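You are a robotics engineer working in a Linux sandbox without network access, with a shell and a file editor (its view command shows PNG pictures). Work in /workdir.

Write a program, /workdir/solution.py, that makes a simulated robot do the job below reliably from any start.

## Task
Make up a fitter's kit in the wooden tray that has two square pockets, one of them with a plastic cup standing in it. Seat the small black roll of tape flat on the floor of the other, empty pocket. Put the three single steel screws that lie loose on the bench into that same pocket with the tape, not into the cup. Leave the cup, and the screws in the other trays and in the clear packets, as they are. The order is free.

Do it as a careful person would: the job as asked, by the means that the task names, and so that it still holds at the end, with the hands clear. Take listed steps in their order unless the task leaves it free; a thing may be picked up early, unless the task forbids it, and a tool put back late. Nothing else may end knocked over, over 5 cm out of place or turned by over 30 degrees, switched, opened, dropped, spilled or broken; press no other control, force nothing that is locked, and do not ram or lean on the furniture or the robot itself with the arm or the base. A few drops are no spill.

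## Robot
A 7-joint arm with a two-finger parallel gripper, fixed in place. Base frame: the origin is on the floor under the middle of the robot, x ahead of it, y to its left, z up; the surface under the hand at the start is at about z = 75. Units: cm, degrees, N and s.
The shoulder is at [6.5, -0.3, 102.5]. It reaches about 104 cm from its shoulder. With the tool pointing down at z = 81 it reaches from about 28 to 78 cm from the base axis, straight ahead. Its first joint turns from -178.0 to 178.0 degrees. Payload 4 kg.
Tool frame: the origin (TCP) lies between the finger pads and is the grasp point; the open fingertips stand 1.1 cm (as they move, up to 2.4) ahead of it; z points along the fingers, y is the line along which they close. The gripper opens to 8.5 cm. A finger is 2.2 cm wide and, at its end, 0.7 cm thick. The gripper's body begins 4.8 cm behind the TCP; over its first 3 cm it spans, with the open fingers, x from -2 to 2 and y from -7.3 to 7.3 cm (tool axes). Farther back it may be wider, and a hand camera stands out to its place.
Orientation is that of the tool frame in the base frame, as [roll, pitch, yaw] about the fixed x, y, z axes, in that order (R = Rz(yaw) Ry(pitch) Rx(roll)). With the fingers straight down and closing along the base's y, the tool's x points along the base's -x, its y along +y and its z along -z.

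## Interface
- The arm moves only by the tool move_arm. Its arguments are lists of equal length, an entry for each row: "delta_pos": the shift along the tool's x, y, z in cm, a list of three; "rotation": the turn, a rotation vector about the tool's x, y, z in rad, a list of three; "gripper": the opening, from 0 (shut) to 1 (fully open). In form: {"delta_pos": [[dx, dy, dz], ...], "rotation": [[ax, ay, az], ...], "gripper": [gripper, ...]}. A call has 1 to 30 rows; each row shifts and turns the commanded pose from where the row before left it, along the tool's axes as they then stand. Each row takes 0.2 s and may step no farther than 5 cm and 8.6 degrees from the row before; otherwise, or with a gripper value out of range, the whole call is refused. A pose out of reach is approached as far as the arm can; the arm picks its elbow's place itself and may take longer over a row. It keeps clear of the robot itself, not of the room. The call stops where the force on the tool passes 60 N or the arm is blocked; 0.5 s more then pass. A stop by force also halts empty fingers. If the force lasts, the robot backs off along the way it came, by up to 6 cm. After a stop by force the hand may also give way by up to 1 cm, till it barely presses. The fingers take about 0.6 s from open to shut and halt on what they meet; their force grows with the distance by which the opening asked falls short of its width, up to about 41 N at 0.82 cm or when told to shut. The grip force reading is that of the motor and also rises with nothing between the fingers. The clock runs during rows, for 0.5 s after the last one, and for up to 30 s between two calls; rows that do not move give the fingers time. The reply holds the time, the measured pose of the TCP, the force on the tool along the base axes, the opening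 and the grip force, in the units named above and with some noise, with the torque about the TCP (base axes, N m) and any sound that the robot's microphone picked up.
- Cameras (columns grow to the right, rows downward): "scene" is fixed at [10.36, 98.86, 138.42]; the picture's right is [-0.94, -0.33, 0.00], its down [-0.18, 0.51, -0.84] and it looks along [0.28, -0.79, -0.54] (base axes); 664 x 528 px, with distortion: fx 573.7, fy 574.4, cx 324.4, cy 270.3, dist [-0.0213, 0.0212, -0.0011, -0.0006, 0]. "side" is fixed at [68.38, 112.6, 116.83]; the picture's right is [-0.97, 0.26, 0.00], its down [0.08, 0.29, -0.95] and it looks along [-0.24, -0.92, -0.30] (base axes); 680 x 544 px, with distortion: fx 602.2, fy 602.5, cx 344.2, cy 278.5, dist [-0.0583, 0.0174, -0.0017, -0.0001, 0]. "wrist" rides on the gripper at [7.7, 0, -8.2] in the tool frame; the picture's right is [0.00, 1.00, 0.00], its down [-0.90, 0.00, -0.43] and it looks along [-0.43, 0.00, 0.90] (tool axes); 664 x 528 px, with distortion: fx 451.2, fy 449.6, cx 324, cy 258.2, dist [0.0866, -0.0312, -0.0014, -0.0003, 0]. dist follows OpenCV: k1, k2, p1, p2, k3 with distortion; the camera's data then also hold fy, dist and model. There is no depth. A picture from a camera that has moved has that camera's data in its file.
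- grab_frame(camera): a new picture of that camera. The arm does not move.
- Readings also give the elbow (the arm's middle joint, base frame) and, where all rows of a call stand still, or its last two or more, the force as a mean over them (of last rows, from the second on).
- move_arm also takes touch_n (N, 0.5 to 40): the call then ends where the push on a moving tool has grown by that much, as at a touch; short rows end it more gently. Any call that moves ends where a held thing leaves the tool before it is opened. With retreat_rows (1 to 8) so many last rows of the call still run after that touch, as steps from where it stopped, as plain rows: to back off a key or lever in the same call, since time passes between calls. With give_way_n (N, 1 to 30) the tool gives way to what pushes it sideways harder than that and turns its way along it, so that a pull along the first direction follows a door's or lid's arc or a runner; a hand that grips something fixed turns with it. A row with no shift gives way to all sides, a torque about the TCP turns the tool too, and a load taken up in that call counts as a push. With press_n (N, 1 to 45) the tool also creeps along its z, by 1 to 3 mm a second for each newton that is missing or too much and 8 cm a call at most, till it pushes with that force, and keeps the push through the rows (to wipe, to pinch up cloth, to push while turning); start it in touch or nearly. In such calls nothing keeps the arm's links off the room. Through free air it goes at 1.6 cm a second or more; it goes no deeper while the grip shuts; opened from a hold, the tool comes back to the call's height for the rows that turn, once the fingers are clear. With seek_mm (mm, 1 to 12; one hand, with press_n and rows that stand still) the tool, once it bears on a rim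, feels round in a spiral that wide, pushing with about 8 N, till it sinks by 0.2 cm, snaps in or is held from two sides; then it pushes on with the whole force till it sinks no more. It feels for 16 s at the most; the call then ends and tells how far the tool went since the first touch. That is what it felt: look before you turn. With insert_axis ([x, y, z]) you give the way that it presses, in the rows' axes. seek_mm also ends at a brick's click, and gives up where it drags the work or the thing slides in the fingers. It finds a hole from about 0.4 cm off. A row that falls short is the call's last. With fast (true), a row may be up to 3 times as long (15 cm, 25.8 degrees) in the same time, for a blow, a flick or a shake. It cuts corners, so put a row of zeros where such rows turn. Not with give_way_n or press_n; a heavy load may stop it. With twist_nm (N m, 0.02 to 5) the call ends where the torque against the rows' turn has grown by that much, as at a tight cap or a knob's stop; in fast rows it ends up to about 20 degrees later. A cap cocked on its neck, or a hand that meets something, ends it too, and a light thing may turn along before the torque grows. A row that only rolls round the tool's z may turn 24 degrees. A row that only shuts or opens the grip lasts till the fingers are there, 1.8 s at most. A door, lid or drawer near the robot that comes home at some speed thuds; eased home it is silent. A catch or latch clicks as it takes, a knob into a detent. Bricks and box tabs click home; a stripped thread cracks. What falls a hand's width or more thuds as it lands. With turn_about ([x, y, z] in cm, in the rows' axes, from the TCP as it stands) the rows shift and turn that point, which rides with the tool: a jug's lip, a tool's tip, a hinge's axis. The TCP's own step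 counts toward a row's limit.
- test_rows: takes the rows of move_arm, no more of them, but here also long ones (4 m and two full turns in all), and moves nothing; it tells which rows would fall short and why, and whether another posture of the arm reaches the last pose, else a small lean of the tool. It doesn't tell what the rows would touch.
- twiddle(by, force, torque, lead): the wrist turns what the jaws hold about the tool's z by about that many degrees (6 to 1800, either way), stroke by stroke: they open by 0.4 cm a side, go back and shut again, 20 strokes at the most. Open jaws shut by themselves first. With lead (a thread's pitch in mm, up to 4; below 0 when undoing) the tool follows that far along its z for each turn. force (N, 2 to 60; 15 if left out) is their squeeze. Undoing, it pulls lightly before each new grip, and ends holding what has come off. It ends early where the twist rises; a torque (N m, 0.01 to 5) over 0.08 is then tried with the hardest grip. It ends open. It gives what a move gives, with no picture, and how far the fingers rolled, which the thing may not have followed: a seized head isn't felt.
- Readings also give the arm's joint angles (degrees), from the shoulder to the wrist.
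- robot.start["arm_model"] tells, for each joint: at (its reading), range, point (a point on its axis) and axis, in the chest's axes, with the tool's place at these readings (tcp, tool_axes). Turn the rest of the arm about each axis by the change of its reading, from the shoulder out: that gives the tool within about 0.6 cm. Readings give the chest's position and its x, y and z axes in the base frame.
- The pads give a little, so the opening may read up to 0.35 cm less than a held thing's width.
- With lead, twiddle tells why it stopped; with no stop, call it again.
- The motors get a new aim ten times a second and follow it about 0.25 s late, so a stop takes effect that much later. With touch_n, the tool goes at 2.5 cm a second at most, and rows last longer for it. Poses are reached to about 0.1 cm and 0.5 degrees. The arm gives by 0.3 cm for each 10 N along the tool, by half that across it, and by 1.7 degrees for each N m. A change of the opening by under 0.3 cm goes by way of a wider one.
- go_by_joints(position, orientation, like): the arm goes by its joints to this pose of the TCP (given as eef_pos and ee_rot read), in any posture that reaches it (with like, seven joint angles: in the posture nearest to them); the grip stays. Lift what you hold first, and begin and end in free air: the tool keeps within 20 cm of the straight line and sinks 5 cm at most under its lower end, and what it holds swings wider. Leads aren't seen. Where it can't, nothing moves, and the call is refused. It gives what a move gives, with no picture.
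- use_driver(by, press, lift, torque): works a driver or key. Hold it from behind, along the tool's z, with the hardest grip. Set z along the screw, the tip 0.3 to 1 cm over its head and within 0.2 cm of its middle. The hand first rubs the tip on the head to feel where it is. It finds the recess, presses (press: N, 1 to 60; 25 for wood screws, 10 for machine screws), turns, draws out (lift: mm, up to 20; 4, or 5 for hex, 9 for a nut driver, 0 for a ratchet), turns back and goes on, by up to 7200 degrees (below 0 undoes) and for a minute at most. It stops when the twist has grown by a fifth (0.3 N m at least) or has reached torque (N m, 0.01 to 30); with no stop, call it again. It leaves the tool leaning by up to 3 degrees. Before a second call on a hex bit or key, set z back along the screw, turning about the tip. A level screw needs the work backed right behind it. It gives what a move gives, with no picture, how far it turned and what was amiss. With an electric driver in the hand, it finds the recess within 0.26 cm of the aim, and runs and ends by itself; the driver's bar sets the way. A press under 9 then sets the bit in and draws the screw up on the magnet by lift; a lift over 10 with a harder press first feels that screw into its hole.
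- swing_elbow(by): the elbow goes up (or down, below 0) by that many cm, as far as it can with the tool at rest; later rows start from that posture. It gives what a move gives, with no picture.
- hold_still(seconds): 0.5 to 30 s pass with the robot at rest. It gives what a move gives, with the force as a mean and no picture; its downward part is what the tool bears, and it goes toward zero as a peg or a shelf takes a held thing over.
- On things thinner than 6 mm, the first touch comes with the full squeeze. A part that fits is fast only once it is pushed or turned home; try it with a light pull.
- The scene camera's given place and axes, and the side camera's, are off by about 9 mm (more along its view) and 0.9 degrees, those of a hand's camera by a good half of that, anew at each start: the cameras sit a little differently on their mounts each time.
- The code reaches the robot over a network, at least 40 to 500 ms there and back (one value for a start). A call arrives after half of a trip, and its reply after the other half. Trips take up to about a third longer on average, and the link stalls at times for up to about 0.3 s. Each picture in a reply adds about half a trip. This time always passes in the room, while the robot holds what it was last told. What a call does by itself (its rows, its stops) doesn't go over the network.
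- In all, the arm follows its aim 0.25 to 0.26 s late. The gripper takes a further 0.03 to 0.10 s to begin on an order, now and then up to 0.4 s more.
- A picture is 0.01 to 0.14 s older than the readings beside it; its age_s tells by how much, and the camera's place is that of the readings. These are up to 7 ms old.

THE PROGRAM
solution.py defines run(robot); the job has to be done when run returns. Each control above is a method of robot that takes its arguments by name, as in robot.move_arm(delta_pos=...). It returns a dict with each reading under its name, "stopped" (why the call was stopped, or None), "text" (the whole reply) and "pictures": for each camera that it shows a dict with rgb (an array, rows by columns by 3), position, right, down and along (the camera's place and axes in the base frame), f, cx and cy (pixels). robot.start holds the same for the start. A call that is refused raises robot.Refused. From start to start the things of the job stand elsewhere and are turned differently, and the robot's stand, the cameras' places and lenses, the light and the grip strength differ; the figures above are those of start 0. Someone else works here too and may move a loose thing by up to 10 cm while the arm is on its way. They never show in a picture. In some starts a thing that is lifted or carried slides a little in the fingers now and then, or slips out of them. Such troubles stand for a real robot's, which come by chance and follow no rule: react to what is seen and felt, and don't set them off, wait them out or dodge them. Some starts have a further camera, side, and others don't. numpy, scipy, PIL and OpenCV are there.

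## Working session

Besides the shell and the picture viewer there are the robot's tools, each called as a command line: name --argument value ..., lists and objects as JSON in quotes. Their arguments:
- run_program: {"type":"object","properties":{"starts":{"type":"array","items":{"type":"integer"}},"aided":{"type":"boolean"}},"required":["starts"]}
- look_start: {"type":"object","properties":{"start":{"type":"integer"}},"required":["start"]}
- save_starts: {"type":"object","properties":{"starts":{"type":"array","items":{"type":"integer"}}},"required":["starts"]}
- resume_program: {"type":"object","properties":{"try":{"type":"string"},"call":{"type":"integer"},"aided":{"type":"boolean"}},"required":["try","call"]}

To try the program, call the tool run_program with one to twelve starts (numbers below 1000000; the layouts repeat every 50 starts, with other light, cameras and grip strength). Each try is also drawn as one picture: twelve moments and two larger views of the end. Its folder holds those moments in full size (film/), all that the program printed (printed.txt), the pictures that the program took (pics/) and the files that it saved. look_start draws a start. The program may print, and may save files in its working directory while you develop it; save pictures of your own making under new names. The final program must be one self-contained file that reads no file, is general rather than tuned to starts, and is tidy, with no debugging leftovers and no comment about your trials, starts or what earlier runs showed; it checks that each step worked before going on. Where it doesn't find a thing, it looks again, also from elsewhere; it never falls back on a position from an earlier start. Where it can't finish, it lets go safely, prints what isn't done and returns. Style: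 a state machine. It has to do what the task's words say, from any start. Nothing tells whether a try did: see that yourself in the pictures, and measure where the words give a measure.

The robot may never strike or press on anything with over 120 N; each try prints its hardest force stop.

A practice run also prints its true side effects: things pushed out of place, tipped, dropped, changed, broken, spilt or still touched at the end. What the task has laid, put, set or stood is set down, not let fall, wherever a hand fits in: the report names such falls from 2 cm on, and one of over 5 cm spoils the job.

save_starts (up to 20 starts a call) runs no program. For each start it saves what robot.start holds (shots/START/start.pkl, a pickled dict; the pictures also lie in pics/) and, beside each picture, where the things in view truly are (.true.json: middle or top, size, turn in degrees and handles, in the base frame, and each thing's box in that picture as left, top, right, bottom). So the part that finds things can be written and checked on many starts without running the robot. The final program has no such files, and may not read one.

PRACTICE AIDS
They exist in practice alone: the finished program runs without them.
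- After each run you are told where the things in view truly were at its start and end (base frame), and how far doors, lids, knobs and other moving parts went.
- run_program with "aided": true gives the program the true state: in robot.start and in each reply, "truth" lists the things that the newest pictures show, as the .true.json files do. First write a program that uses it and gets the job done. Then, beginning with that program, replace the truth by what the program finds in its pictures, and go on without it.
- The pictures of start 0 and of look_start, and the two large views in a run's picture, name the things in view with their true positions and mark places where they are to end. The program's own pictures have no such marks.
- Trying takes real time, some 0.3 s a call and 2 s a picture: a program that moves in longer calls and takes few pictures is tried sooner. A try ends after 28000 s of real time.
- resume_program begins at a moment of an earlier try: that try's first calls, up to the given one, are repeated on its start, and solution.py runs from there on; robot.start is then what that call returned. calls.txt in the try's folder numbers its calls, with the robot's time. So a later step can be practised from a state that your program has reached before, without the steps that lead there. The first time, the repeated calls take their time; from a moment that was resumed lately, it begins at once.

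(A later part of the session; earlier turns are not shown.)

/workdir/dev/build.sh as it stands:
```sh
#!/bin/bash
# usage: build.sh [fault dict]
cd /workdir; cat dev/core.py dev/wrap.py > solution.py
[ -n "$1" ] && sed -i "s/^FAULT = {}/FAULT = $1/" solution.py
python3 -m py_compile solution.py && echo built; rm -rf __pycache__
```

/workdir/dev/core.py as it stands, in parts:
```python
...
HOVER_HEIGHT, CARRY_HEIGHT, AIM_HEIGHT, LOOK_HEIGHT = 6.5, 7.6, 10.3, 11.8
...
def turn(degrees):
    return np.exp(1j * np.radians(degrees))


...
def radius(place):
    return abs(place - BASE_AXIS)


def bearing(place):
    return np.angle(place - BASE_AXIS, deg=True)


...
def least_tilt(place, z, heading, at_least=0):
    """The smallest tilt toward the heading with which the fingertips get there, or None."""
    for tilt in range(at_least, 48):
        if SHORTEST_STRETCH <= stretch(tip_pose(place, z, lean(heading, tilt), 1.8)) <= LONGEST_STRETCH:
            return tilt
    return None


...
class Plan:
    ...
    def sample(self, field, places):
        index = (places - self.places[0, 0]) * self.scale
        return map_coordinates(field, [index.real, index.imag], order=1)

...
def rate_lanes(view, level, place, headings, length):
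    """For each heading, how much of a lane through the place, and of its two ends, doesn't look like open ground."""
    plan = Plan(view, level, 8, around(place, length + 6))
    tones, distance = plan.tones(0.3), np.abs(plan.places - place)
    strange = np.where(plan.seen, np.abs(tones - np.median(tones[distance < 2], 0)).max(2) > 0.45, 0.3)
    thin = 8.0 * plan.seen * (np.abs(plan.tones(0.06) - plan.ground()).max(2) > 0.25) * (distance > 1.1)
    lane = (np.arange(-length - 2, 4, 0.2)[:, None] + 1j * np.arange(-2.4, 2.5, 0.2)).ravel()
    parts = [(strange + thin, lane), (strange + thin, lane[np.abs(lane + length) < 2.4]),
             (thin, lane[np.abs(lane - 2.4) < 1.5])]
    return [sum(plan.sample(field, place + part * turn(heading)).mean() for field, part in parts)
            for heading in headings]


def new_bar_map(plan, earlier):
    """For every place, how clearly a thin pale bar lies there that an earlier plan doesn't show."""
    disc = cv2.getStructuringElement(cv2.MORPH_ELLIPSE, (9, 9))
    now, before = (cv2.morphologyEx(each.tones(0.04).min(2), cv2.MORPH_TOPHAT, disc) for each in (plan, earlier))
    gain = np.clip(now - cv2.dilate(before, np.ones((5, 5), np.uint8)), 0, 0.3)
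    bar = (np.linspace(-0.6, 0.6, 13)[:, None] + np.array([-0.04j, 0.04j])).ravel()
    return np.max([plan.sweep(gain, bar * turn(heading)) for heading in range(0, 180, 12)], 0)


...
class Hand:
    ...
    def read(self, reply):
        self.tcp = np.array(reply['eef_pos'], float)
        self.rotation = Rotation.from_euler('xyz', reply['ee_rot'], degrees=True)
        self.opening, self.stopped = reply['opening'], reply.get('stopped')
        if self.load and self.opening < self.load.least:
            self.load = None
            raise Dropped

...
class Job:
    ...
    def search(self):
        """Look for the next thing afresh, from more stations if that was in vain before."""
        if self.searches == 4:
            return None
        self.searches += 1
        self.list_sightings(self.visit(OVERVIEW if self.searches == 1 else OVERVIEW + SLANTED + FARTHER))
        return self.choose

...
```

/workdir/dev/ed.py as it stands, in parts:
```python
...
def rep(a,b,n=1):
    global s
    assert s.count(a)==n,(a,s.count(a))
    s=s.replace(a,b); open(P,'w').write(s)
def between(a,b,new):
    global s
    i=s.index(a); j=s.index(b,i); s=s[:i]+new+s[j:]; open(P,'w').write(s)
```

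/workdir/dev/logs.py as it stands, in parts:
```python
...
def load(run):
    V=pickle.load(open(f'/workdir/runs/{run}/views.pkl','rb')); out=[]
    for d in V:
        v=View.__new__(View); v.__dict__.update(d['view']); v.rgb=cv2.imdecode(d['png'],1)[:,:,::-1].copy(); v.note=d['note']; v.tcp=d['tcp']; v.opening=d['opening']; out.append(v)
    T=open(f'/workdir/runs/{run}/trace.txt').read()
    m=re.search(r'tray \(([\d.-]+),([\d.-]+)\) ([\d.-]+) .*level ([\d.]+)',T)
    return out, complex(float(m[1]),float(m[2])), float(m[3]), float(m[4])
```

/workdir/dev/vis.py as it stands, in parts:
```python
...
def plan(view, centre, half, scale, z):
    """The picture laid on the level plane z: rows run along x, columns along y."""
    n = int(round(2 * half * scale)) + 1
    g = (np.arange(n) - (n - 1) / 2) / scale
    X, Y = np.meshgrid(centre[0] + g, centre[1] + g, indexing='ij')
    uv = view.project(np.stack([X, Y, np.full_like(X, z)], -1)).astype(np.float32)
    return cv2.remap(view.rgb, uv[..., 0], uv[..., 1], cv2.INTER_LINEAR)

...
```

```bash
cd /workdir && sed -n 470,960p dev/core.py
```

```text
                tcp -= point(0.5 * turn(bearing(place_of(tcp))), 0)
            self.move((tcp, self.rotation), step=2.5)

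    def swing(self, pose, step=4.0):
        """Go to the pose on an arc round the base."""
        start, end = (np.array([radius(place_of(p)), bearing(place_of(p)), p[2]]) for p in (self.tcp, pose[0]))
        facing = Slerp([0, 1], Rotation.concatenate([self.rotation, pose[1]]))
        count = int(abs(end[1] - start[1]) / 10) + 1
        stages = [(start + (end - start) * share, facing(share)) for share in np.linspace(0, 1, count + 1)[1:]]
        self.move(*[(point(polar(r, b), z), rotation) for (r, b, z), rotation in stages], step=step)

    def unfold(self, pose):
        """Go to the pose with the elbow up and the last joint in the middle of its range."""
        try:
            self.read(self.robot.go_by_joints(
                position=pose[0].tolist(), orientation=pose[1].as_euler('xyz', degrees=True).tolist(),
                like=[float(bearing(place_of(pose[0]))), 15, 0, 85, 0, 55, 0]))
        except self.robot.Refused:
            self.swing(pose)

    def set_opening(self, opening):
        self.asked = opening
        self.send([(self.tcp, self.rotation)], 1, rests=2)

    def take(self, grip, lenient):
        """Shut the fingers, and tell whether what they hold has the right width."""
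        self.set_opening(grip.hold)
        self.load = grip if (grip.least if lenient else grip.sound) < self.opening < grip.most else None
        return self.load is not None

    def release(self):
        """Open a little, and wait till the fingers have done so."""
        self.load, self.asked = None, self.load.release
        self.send([(self.tcp + 0.1 * UP, self.rotation)], 1, rests=2)
        for _ in range(3):
            if self.opening < self.asked - 0.15:
                self.read(self.robot.hold_still(seconds=0.5))

    def look(self):
        """Let the arm settle and take a picture."""
        self.read(self.robot.hold_still(seconds=0.8))
        picture = self.robot.grab_frame(camera='wrist')['pictures']['wrist']
        return View(picture, self.tcp, self.rotation, self.opening, self.mount)


# ---------------------------------------------------------------- the job

class Job:
    def __init__(self, robot):
        self.hand = Hand(robot)
        self.level = ROUGH_LEVEL
        self.first_views = {}       # station -> the first view from there
        self.tray = None
        self.pocket_plan = None     # the pocket as it was last seen from above
        self.tape_spot = None       # where in the pocket the tape is seated
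        self.screws_in_pocket = 0
        self.left_inside = False    # whether the last thing left the fingers deep in the pocket
        self.sightings = []         # where the kind of thing that is next may lie, the best first
        self.in_vain = []           # places where it was sought in vain, once for each time
        self.target = self.target_view = self.lost_at = self.missed_at = None
        self.tilt = self.tape_offset = 0
        self.searches = self.misses = self.drags = self.balks = self.hindrances = 0

    def run(self):
        state = self.survey
        for _ in range(250):
            try:
                state = state()
            except Dropped:
                state = self.after_drop
            except (Hindered, self.hand.robot.Refused):
                state = self.after_hindrance
            if state is None:
                break
        self.finish()

    @property
    def tape_is_next(self):
        return self.tape_spot is None

    def in_tray_frame(self, place):
        return (place - self.tray.place) / turn(self.tray.heading)

    def in_pocket(self, place, margin=0.0):
        local = self.in_tray_frame(place)
        return max(abs(local.real), abs(local.imag)) < POCKET_HALF + margin

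    def in_tray(self, place, margin=0.0):
        local, wall = self.in_tray_frame(place), WALL + margin
        return -POCKET_HALF - wall < local.real < TRAY_BACK + wall and abs(local.imag) < POCKET_HALF + wall

    def hand_is_inside(self):
        return self.in_pocket(place_of(self.hand.tip), -1) and self.hand.tip[2] < self.level + RIM_HEIGHT - 1.5

    def pocket_pose(self, along, height, tilt, opening):
        """A pose on the tray's middle line; along counts from the pocket's middle toward the cup."""
        place = self.tray.place + along * turn(self.tray.heading)
        way = bearing(self.tray.place)
        heading = way + wrap(self.tray.heading - way, 90)
        return tip_pose(place, self.level + height, lean(heading, tilt), opening)

    def pocket_tilt(self, along):
        """The least tilt with which the hand gets in and out of the pocket there."""
        for tilt in range(6, 32):
            if stretch(self.pocket_pose(along, CARRY_HEIGHT, tilt, 1.8)) <= LONGEST_STRETCH:
                return tilt
        raise Hindered

    def update_tray(self, view, turned_by=8):
        tray = follow_tray(view, self.level, self.tray, turned_by)
        if tray.score > 0.55:
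            self.tray = tray

    def go_over(self, pose, opening=FULL_OPENING):
        self.hand.rise(self.level + AIM_HEIGHT)
        self.hand.asked = opening
        self.hand.swing(pose)

    def visit(self, stations):
        """Take a view from each station."""
        self.hand.rise(self.level + 22)
        self.hand.asked, views = FULL_OPENING, {}
        for station in stations:
            distance, way, height, tilt, spin = station
            pose = point(polar(distance, way), ROUGH_LEVEL + height), lean(way, tilt, spin)
            if not views:
                self.hand.unfold(pose)
            self.hand.swing(pose)
            views[station] = self.hand.look()
            self.first_views.setdefault(station, views[station])
        return views

    def detect(self, view, bounds=None, **options):
        """Sightings of the kind of thing that is next, as far as they can be meant."""
        if self.tape_is_next:
            found = find_tapes(view, self.level + TAPE_HEIGHT - 0.1, bounds)
        else:
            found = [s for s in find_screws(view, self.level + 0.1, bounds, **options) if not self.in_tray(s.place)]
        return [s for s in found if radius(s.place) > NEAREST_RADIUS
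                and least_tilt(s.place, self.level + LOOK_HEIGHT, bearing(s.place)) is not None]

    def recognise(self, view, expected):
        """What a close view shows at or near the expected place, or None. A screw that has moved needn't be lone."""
        off = lambda sighting: abs(sighting.place - expected.place)

        def plausible(reach, likely, sure, **options):
            return [s for s in self.detect(view, around(expected.place, 12), **options)
                    if off(s) < reach and s.score > (likely if off(s) < 0.8 else sure)]

        if self.tape_is_next:
            return min(plausible(12, 0.45, 0.6), key=off, default=None)
        found = plausible(3 if expected.fresh else 12, 0.15, 0.22)
        if not found and (expected.fresh or self.misses or self.drags):
            found = plausible(3, 0.09, 0.16, lone=False)[:1]
        return min(found, key=off, default=None)

    def trust(self, sighting):
        """A sighting's score, weighed by what was tried there and by where a thing went missing."""
        near_loss = self.lost_at is not None and abs(sighting.place - self.lost_at) < 12
        return (sighting.score + sighting.fresh * (0.06 if near_loss else -0.06)
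                - 0.12 * sum(abs(sighting.place - place) < 1 for place in self.in_vain))

    def list_sightings(self, views):
        found = []
        for station, view in views.items():
            found += self.detect(view)
            if not self.tape_is_next and self.first_views[station] is not view:
                found += self.detect(view, earlier=self.first_views[station])
        least = (0.66 if self.tape_is_next else 0.3) - 0.05 * min(self.searches, 2)
        self.sightings = []
        for sighting in sorted(found, key=self.trust, reverse=True):
            if self.trust(sighting) > least and all(abs(sighting.place - s.place) > 1.2 for s in self.sightings):
                self.sightings.append(sighting)

    # The states.

    def survey(self):
        """Look the bench over, calibrate the camera, and find the tray and the tape."""
        for stations in (OVERVIEW + SLANTED, FARTHER):
            self.visit(stations)
            self.level, agreeing = calibrate(list(self.first_views.values()), self.hand.mount)
            self.tray = find_tray(self.first_views.values(), self.level)
            if self.tray and agreeing > 100:
                self.list_sightings(self.first_views)
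                return self.choose
        print('The tray with the cup was not found.')
        return None

    def search(self):
        """Look for the next thing afresh, from more stations if that was in vain before."""
        if self.searches == 4:
            return None
        self.searches += 1
        self.list_sightings(self.visit(OVERVIEW if self.searches == 1 else OVERVIEW + SLANTED + FARTHER))
        return self.choose

    def choose(self):
        if not self.tape_is_next and self.screws_in_pocket == SCREW_COUNT:
            return None
        if not self.sightings:
            return self.search
        self.target = self.sightings.pop(0)
        self.misses = self.drags = self.balks = 0
        return self.inspect

    def inspect(self):
        """Measure the target from close above, and decide how to take it."""
        expected, way = self.target, bearing(self.target.place)
        if self.tape_is_next and self.in_pocket(expected.place):
            return self.check_pocket
        if self.misses > 5 or self.drags > 9:
            self.in_vain += [expected.place] * 2
            return self.choose
        place, z = expected.place - 2 * turn(way), self.level + LOOK_HEIGHT
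        tilt = least_tilt(place, z, way, 20 if radius(place) > 40 else 8)
        self.go_over(tip_pose(place, z, lean(way, tilt or 0), FULL_OPENING))
        self.target_view = self.hand.look()
        nearest = self.recognise(self.target_view, expected)
        if nearest:
            self.target = nearest._replace(fresh=expected.fresh)
            self.sightings = [s for s in self.sightings if abs(s.place - nearest.place) > 1.2]
            if abs(nearest.place - expected.place) > 5:
                return self.inspect
        elif not expected.fresh or self.misses or self.drags:
            self.lost_at = expected.place
            self.in_vain.append(expected.place)
            return self.search if self.misses or self.drags else self.choose
        if self.tape_is_next:
            return self.grip_tape
        too_far = least_tilt(self.target.place, self.level + HOVER_HEIGHT, way) != 0
        awkward = self.missed_at is not None and abs(self.target.place - self.missed_at) < 1
        return self.drag_screw if (too_far or awkward) and self.drags < 7 else self.pinch_screw

    def grip_tape(self):
        """Grip the roll from outside, tilted as the hand will be in the pocket. Each miss tries another way round."""
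        place, way = self.target.place, bearing(self.target.place)
        options = [(way + swerve, least_tilt(place, self.level + HOVER_HEIGHT, way + swerve, self.pocket_tilt(0)))
                   for swerve in (0, -45, 45, -80, 80)]
        options = [(heading, tilt) for heading, tilt in options if tilt is not None]
        if not options:
            self.in_vain += [place] * 2
            return self.choose
        heading, self.tilt = options[self.misses % len(options)]
        pose_at = lambda height: tip_pose(place + 0.5 * turn(heading), self.level + height,
                                          lean(heading, self.tilt), 2 * TAPE_RADIUS)
        self.hand.asked = TAPE_GRIP.round
        self.hand.move(pose_at(HOVER_HEIGHT))
        self.hand.feel(pose_at(0.8), 0.5)
        astride = self.hand.tcp[2] < pose_at(1.3 + 0.3 * self.misses)[0][2]
        return self.lift(astride and self.hand.take(TAPE_GRIP, self.misses > 2), TAPE_GRIP, pose_at(HOVER_HEIGHT))

    def pinch_screw(self):
        """Feel for the ground and pinch the screw from end to end, which needs only a light grip."""
        place, way = self.target.place, bearing(self.target.place)
        tilt = least_tilt(place, self.level + HOVER_HEIGHT, way) or 0
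        rotation = lean(way, tilt, wrap(self.target.heading + 90 - way, 180))
        pose_at = lambda height: tip_pose(place, self.level + height, rotation, SCREW_GRIP.round)
        self.hand.asked = SCREW_GRIP.round
        self.hand.move(pose_at(HOVER_HEIGHT))
        self.hand.feel(pose_at(0.8), 0.5)
        if not self.hand.stopped:
            self.hand.feel(pose_at(-0.8), 0.2)
        grounded = self.hand.tip[2] < self.level + (1.2 if self.target.fresh else 0.5) + 0.03 * tilt
        if grounded and self.misses % 2:
            self.hand.send([(self.hand.tcp - 0.15 * UP, self.hand.rotation)], 0.2)
        held = grounded and self.hand.take(SCREW_GRIP, self.misses > 2)
        self.missed_at = None if held else place
        return self.lift(held, SCREW_GRIP, pose_at(HOVER_HEIGHT))

    def lift(self, held, grip, pose):
        """Come up with the thing, or without it to try again."""
        if not held:
            self.misses += 1
            self.hand.set_opening(grip.round)
        self.hand.move(pose, step=1.5)
        return self.carry if held else self.inspect

    def drag_screw(self):
        """Draw a screw along a free lane with the shut fingertips, to open ground where the upright hand reaches."""
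        place, way = self.target.place, bearing(self.target.place)
        length, widest = np.clip(radius(place) - 68.5, 2.5, 8), 45 if radius(place) > 67 else 180
        tilts = {heading: least_tilt(place + 3 * turn(heading), self.level + HOVER_HEIGHT, heading)
                 for heading in way + np.arange(-widest, widest + 1, 15)}
        headings = np.array([heading for heading, tilt in tilts.items() if tilt is not None
                             and not any(self.in_tray(place + along * turn(heading), 2) for along in (3, -length))])
        self.drags, self.missed_at = self.drags + 1, None
        if not len(headings):
            return self.pinch_screw
        costs = rate_lanes(self.target_view, self.level, place, headings, length)
        heading = headings[np.argmin(costs + 0.03 * np.abs(radius(place - length * turn(headings)) - 55))]
        tilt, ahead = tilts[heading], turn(heading)
        rotation = lean(heading, tilt, 180 if abs(heading - way) > 90 else 0)
        to_middle = FINGER_HALF_WIDTH * turn(tilt)
        pose_at = lambda height: tip_pose(place + (1.8 + to_middle.real) * ahead,
                                          self.level + height + to_middle.imag, rotation, 0.1)
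        self.hand.asked = 0.1
        self.hand.move(pose_at(HOVER_HEIGHT))
        self.hand.feel(pose_at(0.8), 0.5)
        if not self.hand.stopped:
            self.hand.feel(pose_at(-0.8), 0.2)
        if self.hand.tcp[2] < pose_at(0.5)[0][2]:
            self.hand.send([(self.hand.tcp - point((length + 1.2) * ahead, 0), rotation)], 0.6, press_n=2)
            self.target = self.target._replace(place=place - length * ahead, fresh=False)
        else:
            self.drags += 3
        self.hand.move((self.hand.tcp + point(0.6 * ahead, 2), rotation), step=1.5)
        return self.inspect

    def release_spot(self):
        """Where along the tray the fingertips let go: the tape toward the near wall, the screws away from the tape."""
        if self.tape_is_next:
            return np.clip(-1.3 - self.tape_offset, -1.5, 0.5)
        return 2.9 - 0.2 * self.screws_in_pocket if self.tape_spot.real < 1 else -1.2

    def carry(self):
        """Carry the thing low, round the base, to just short of the tray and then above it."""
        hand, opening = self.hand, self.hand.opening
        self.tape_offset = -0.5
        needed = self.pocket_tilt(max(self.release_spot(), 0))
        self.tilt = max(needed, min(self.tilt, 22)) if self.tape_is_next else needed
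        gate = self.pocket_pose(-12, CARRY_HEIGHT, self.tilt, opening)
        hand.rise(self.level + CARRY_HEIGHT)
        way = bearing(place_of(hand.tip))
        hand.move((point(polar(radius(place_of(gate[0])), way), gate[0][2]), lean(way, self.tilt)), step=3.5)
        hand.swing(gate, step=3.5)
        return self.aim

    def aim(self):
        """Make sure of where the tray is, and of how the tape sits in the fingers."""
        hand = self.hand
        hand.move(self.pocket_pose(-11, AIM_HEIGHT, 35, hand.opening), step=3)
        view = hand.look()
        tray = follow_tray(view, self.level, self.tray)
        if tray.score < (0.4 if self.balks else 0.55) or abs(tray.place - self.tray.place) > 2.5:
            hand.move(self.pocket_pose(-8 - 2 * self.balks, 22 + 3 * self.balks, 38, hand.opening))
            self.update_tray(hand.look(), 60)
            self.balks += 1
            return self.aim if self.balks < 4 else None
        self.tray = tray
        if self.tape_is_next:
            tip = place_of(hand.tip)
            for tape in find_tapes(view, hand.tip[2] + 0.9, around(tip, 4.5))[:1]:
                self.tape_offset = ((tape.place - tip) / turn(tray.heading)).real
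        return self.set_down

    def set_down(self):
        """Go down into the pocket till something touches, and let go there."""
        hand, along = self.hand, self.release_spot()
        self.tilt = max(self.tilt, self.pocket_tilt(along))
        opening = hand.opening
        pose_at = lambda height: self.pocket_pose(along, height, self.tilt, opening)
        clearance = 0.8 if self.tape_is_next else 0.15 + FINGER_HALF_WIDTH * np.sin(np.radians(self.tilt))
        hand.move(self.pocket_pose(0, CARRY_HEIGHT, self.tilt, opening),
                  self.pocket_pose(0.8 * along, 5.9 if self.tape_is_next else 4.8, self.tilt, opening), step=2.2)
        hand.feel(pose_at(FLOOR_HEIGHT + clearance), 0.5)
        short = hand.tip[2] - (self.level + FLOOR_HEIGHT + clearance)
        self.left_inside = self.hand_is_inside()
        if short > 1.1 + 0.6 * self.balks or not self.left_inside:
            self.balks += 1
            hand.move(pose_at(CARRY_HEIGHT), step=2)
            return self.aim if self.balks < 4 else None
        hand.release()
        hand.move(pose_at(CARRY_HEIGHT), step=2)
        return self.check_pocket

    def check_pocket(self):
        """Look into the pocket: is the tape flat on its floor, and has the screw come in?

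        One screw can hide another, so a screw also counts if the fingers felt it till they were deep in the pocket.
        """
        self.lost_at = place_of(self.hand.tip)
        self.go_over(self.pocket_pose(-1.5, LOOK_HEIGHT + 1, max(30, self.pocket_tilt(0)), FULL_OPENING))
        view, floor, brought_tape = self.hand.look(), self.level + FLOOR_HEIGHT, self.tape_is_next
        self.update_tray(view)
        plan = Plan(view, floor + 0.2, 14, around(0, 6), self.tray)
        earlier, self.pocket_plan = self.pocket_plan, plan
        tapes = find_tapes(view, floor + TAPE_HEIGHT, around(self.tray.place, 6.5))
        seated = [tape for tape in tapes if tape.score > 0.6 and self.in_pocket(tape.place, -2)]
        self.tape_spot = self.in_tray_frame(seated[0].place) if seated else None
        if not brought_tape:
            inside = np.maximum(np.abs(plan.places.real), np.abs(plan.places.imag)) < POCKET_HALF - 0.2
            if not self.left_inside and new_bar_map(plan, earlier)[inside].max() < 0.13:
                return self.search
            self.screws_in_pocket, self.searches = self.screws_in_pocket + 1, 0
        if not seated:
            return self.search
        if brought_tape:
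            self.in_vain, self.searches = [], 0
            self.list_sightings(self.first_views)
        return self.choose

    def after_drop(self):
        """Look for what has slipped out, beginning below the fingers."""
        self.lost_at, self.in_vain, self.searches = place_of(self.hand.tip), [], 0
        self.left_inside = self.hand_is_inside()
        self.hand.rise(self.level + CARRY_HEIGHT)
        if self.in_pocket(self.lost_at, 2):
            return self.check_pocket
        if not self.tape_is_next:
            return self.search
        self.target, self.misses, self.balks = Sighting(self.lost_at, 0, 1), 0, 0
        return self.inspect

    def after_hindrance(self):
        """Get clear and take up the job again."""
        self.hindrances += 1
        if self.hindrances > 4:
            return None
        self.hand.rise(self.level + LOOK_HEIGHT)
        if self.tray is None:
            return self.survey
        return self.carry if self.hand.load else self.search

    def finish(self):
        """Put back what is still held, take the hand clear, and tell what isn't done."""
        hand = self.hand
        try:
            if hand.load:
                place, way = self.target.place, bearing(self.target.place)
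                rotation = lean(way, least_tilt(place, self.level + AIM_HEIGHT, way) or 0)
                self.go_over(tip_pose(place, self.level + AIM_HEIGHT, rotation, hand.opening), hand.asked)
                hand.feel(tip_pose(place, self.level, rotation, hand.opening), 0.4)
                hand.release()
            hand.rise(self.level + 22)
        except (Dropped, Hindered, hand.robot.Refused):
            print('The hand could not be taken clear.')
        if self.tape_is_next:
            print('Not done: the tape is not seated in the pocket.')
        if self.screws_in_pocket < SCREW_COUNT:
            print(f'Not done: only {self.screws_in_pocket} of {SCREW_COUNT} screws are in the pocket.')


def run(robot):
    Job(robot).run()
```

```bash
cd /workdir && cat dev/ed.py && cat dev/logs.py && cp tmp/b.png tmp/b_old.png && python3 - <<'E'
import sys; sys.path.insert(0,'dev')
from ed import *
rep("(thin, lane[np.abs(lane - 2.4) < 1.5])]","(thin / 3, lane[np.abs(lane - 2.4) < 1.5])]")
E
rm -rf dev/__pycache__; grep -n "thin / 3" dev/core.py; python3 tmp/t2.py; rm -rf dev/__pycache__
```

```text
P='/workdir/dev/core.py'
s=open(P).read()
def rep(a,b,n=1):
    global s
    assert s.count(a)==n,(a,s.count(a))
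    s=s.replace(a,b); open(P,'w').write(s)
def between(a,b,new):
    global s
    i=s.index(a); j=s.index(b,i); s=s[:i]+new+s[j:]; open(P,'w').write(s)
import pickle, sys, cv2, numpy as np, re
sys.path.insert(0,'/workdir/dev')
from core import *
def load(run):
    V=pickle.load(open(f'/workdir/runs/{run}/views.pkl','rb')); out=[]
    for d in V:
        v=View.__new__(View); v.__dict__.update(d['view']); v.rgb=cv2.imdecode(d['png'],1)[:,:,::-1].copy(); v.note=d['note']; v.tcp=d['tcp']; v.opening=d['opening']; out.append(v)
    T=open(f'/workdir/runs/{run}/trace.txt').read()
    m=re.search(r'tray \(([\d.-]+),([\d.-]+)\) ([\d.-]+) .*level ([\d.]+)',T)
    return out, complex(float(m[1]),float(m[2])), float(m[3]), float(m[4])
390:             (thin / 3, lane[np.abs(lane - 2.4) < 1.5])]
28
```

View /workdir/tmp/b.png

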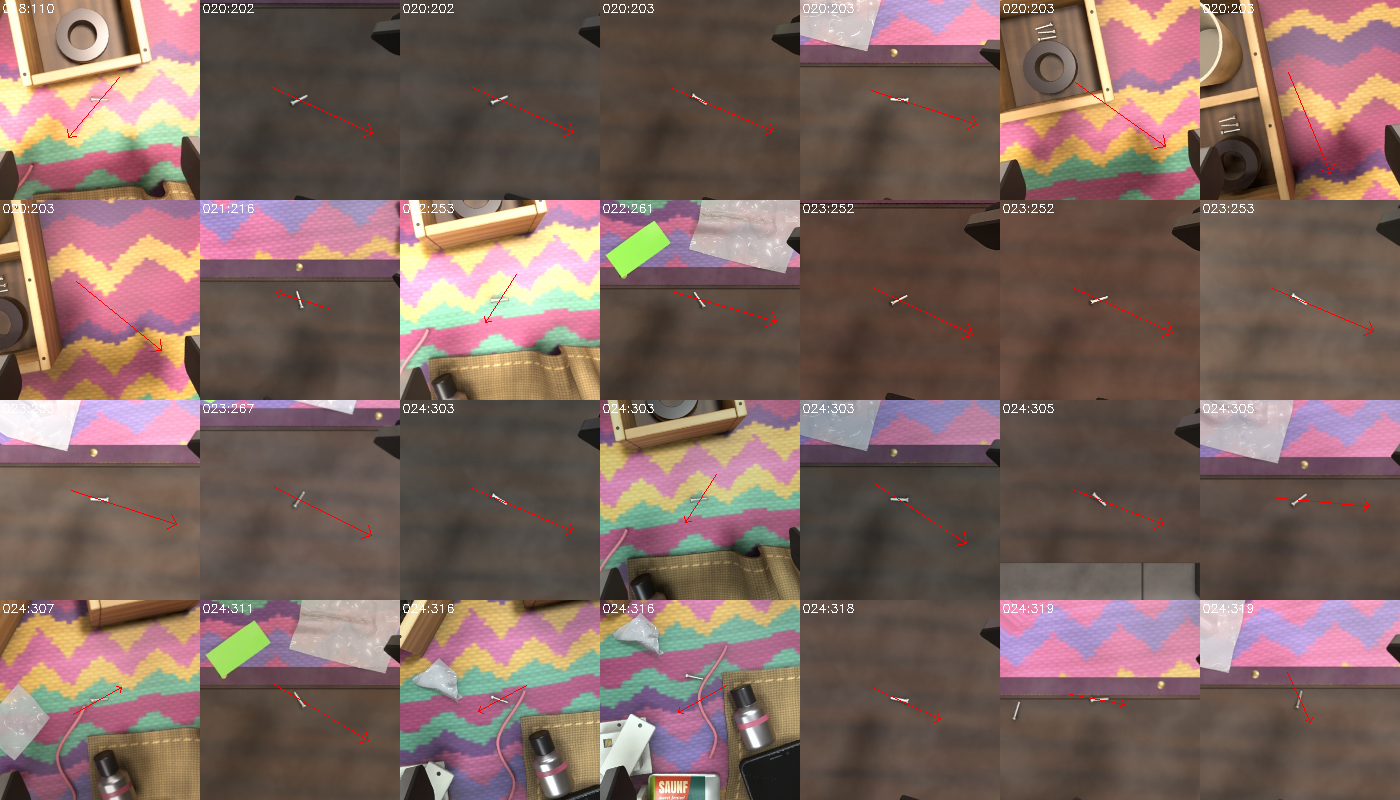

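```bash
cd /workdir && cp dev/core.py tmp/core_l3.py && python3 - <<'E'
import sys; sys.path.insert(0,'dev')
from ed import *
between("    parts = [(strange + thin, lane)", "def new_bar_map", '''    parts = lane, lane[np.abs(lane + length) < 2.4]
    return [sum(plan.sample(strange + thin, place + part * turn(heading)).mean() for part in parts)
            for heading in headings]


''')
rep("how much of a lane through the place, and of its two ends, doesn't","how much of a lane through the place, and of its far end, doesn't")
E
rm -rf dev/__pycache__; python3 tmp/t2.py; rm -rf dev/__pycache__
```

```text
28
```

View /workdir/tmp/b.png

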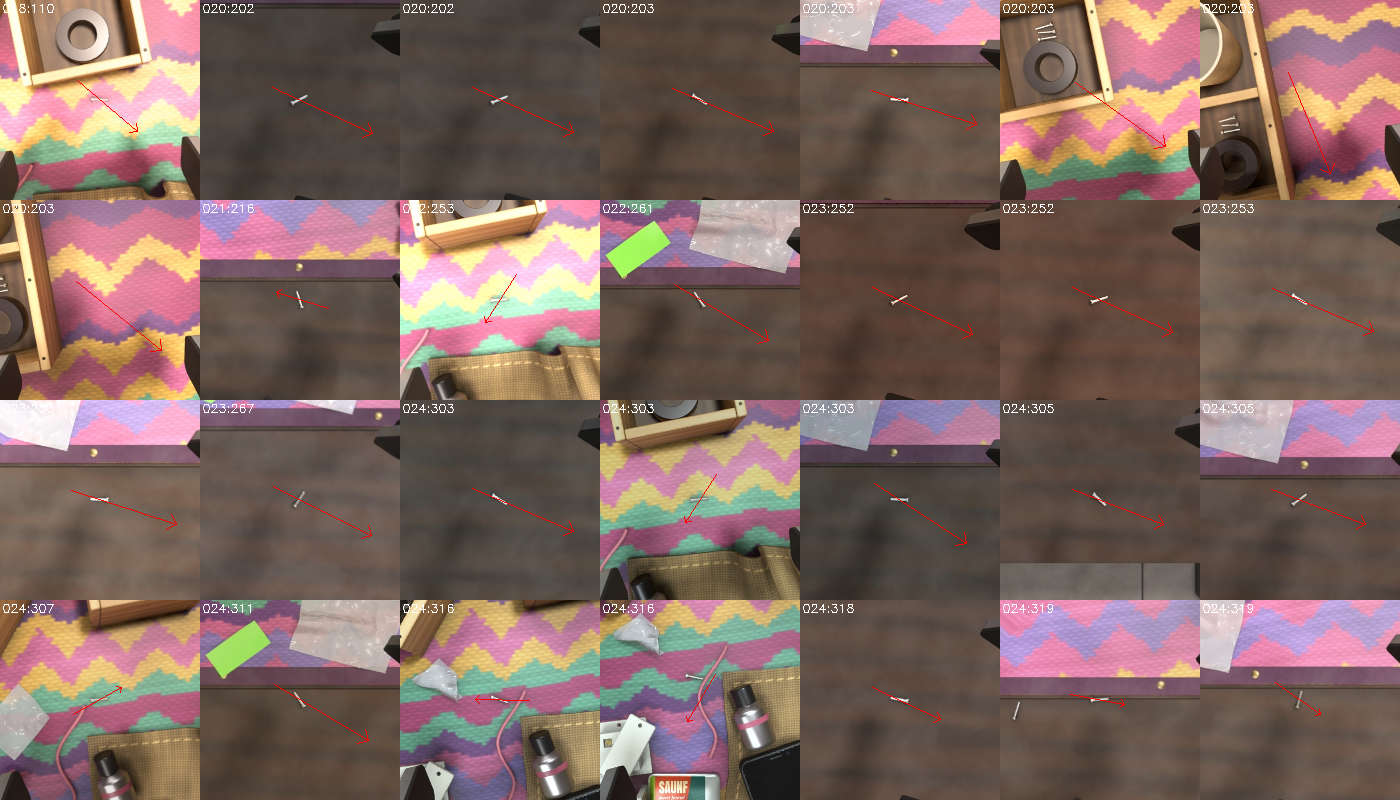

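```bash
cd /workdir && cat > tmp/t3.py <<'E'
import sys,re,glob,os; sys.path.insert(0,'/workdir/dev')
from logs import *
run='021_start216'
T=open('runs/'+run+'/trace.txt').read()
B=re.findall(r'^[A-Z_]+ misses.*?(?=\n[A-Z]|\Z)',T,re.S|re.M)
views,_,_,level=load(run)
for b,nx in zip(B,B[1:]):
    if not b.startswith('INSPECT') or not nx.startswith('DRAG') or 'drags 0' not in b: continue
    m=re.search(r'target \(([\d.-]+),([\d.-]+)\) (\S+) s([\d.]+) (\*?)',b); v=re.search(r'view (\d+)',b)
    c=complex(float(m[1]),float(m[2])); V=views[int(v[1])]; way=bearing(c)
    print(c,radius(c),way)
    length, widest = np.clip(radius(c) - 68.5, 2.5, 8), 45 if radius(c) > 67 else 180
    H=np.array([h for h in way+np.arange(-widest,widest+1,15) if least_tilt(c+3*turn(h),level+HOVER_HEIGHT,h) is not None])
    for h,k in zip(H,rate_lanes(V,level,c,H,length)): print(round(h),round(k,2),round(0.03*abs(radius(c-length*turn(h))-55),2))
    print(nx)
E
python3 tmp/t3.py; rm -rf dev/__pycache__
```

```text
(45.2+36.96j) 53.876540349209506 43.31531568210371
-137 0.35 0.04
-122 0.04 0.04
-107 0.03 0.03
-92 0.06 0.02
-77 0.06 0.01
-62 0.06 0.01
-47 0.14 0.03
-32 0.26 0.05
-17 0.23 0.07
-2 0.21 0.09
13 0.2 0.1
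28 0.22 0.11
43 0.13 0.11
58 0.03 0.11
73 0.03 0.1
88 0.19 0.09
103 0.21 0.07
118 0.24 0.05
133 0.4 0.03
148 0.89 0.01
163 1.0 0.01
178 1.04 0.02
193 0.89 0.03
208 0.71 0.04
223 0.35 0.04
DRAG_SCREW misses 1 drags 0 balks 0 searches 0 in 2
   t216 tip [45.92 34.18 81.76] err 0.09 F [-0.8, -0.1, 0.7] open 0.00/28N j [47 41 11 87 -9 53 70]  
   t220 tip [45.64 34.11 75.88] err 0.26 F [-0.4, 0.2, 0.4] open 0.00/27N j [ 47  46  10  90 -11  45  71] {'touch_n': 2.5} 
   t222 tip [45.97 34.14 74.95] err 0.55 F [0.6, -0.3, -0.3] open 0.00/28N j [ 46  47  10  89 -11  44  72] {'touch_n': 2.5} stopped in row 8: the force on the tool changed by
   t224 tip [45.08 37.81 74.96] err 0.10 F [0.6, 0.0, 0.0] open 0.00/27N j [ 50  49  10  86 -10  46  67] {'press_n': 2} 
   t225 tip [45.19 37.23 76.9 ] err 0.06 F [0.0, -0.3, 1.1] open 0.00/27N j [ 49  47  10  86 -10  48  68]  
```

```bash
cd /workdir && dev/build.sh "dict(late=3)" && grep -n "^FAULT" solution.py
```

```text
built
908:FAULT = dict(late=3)
```

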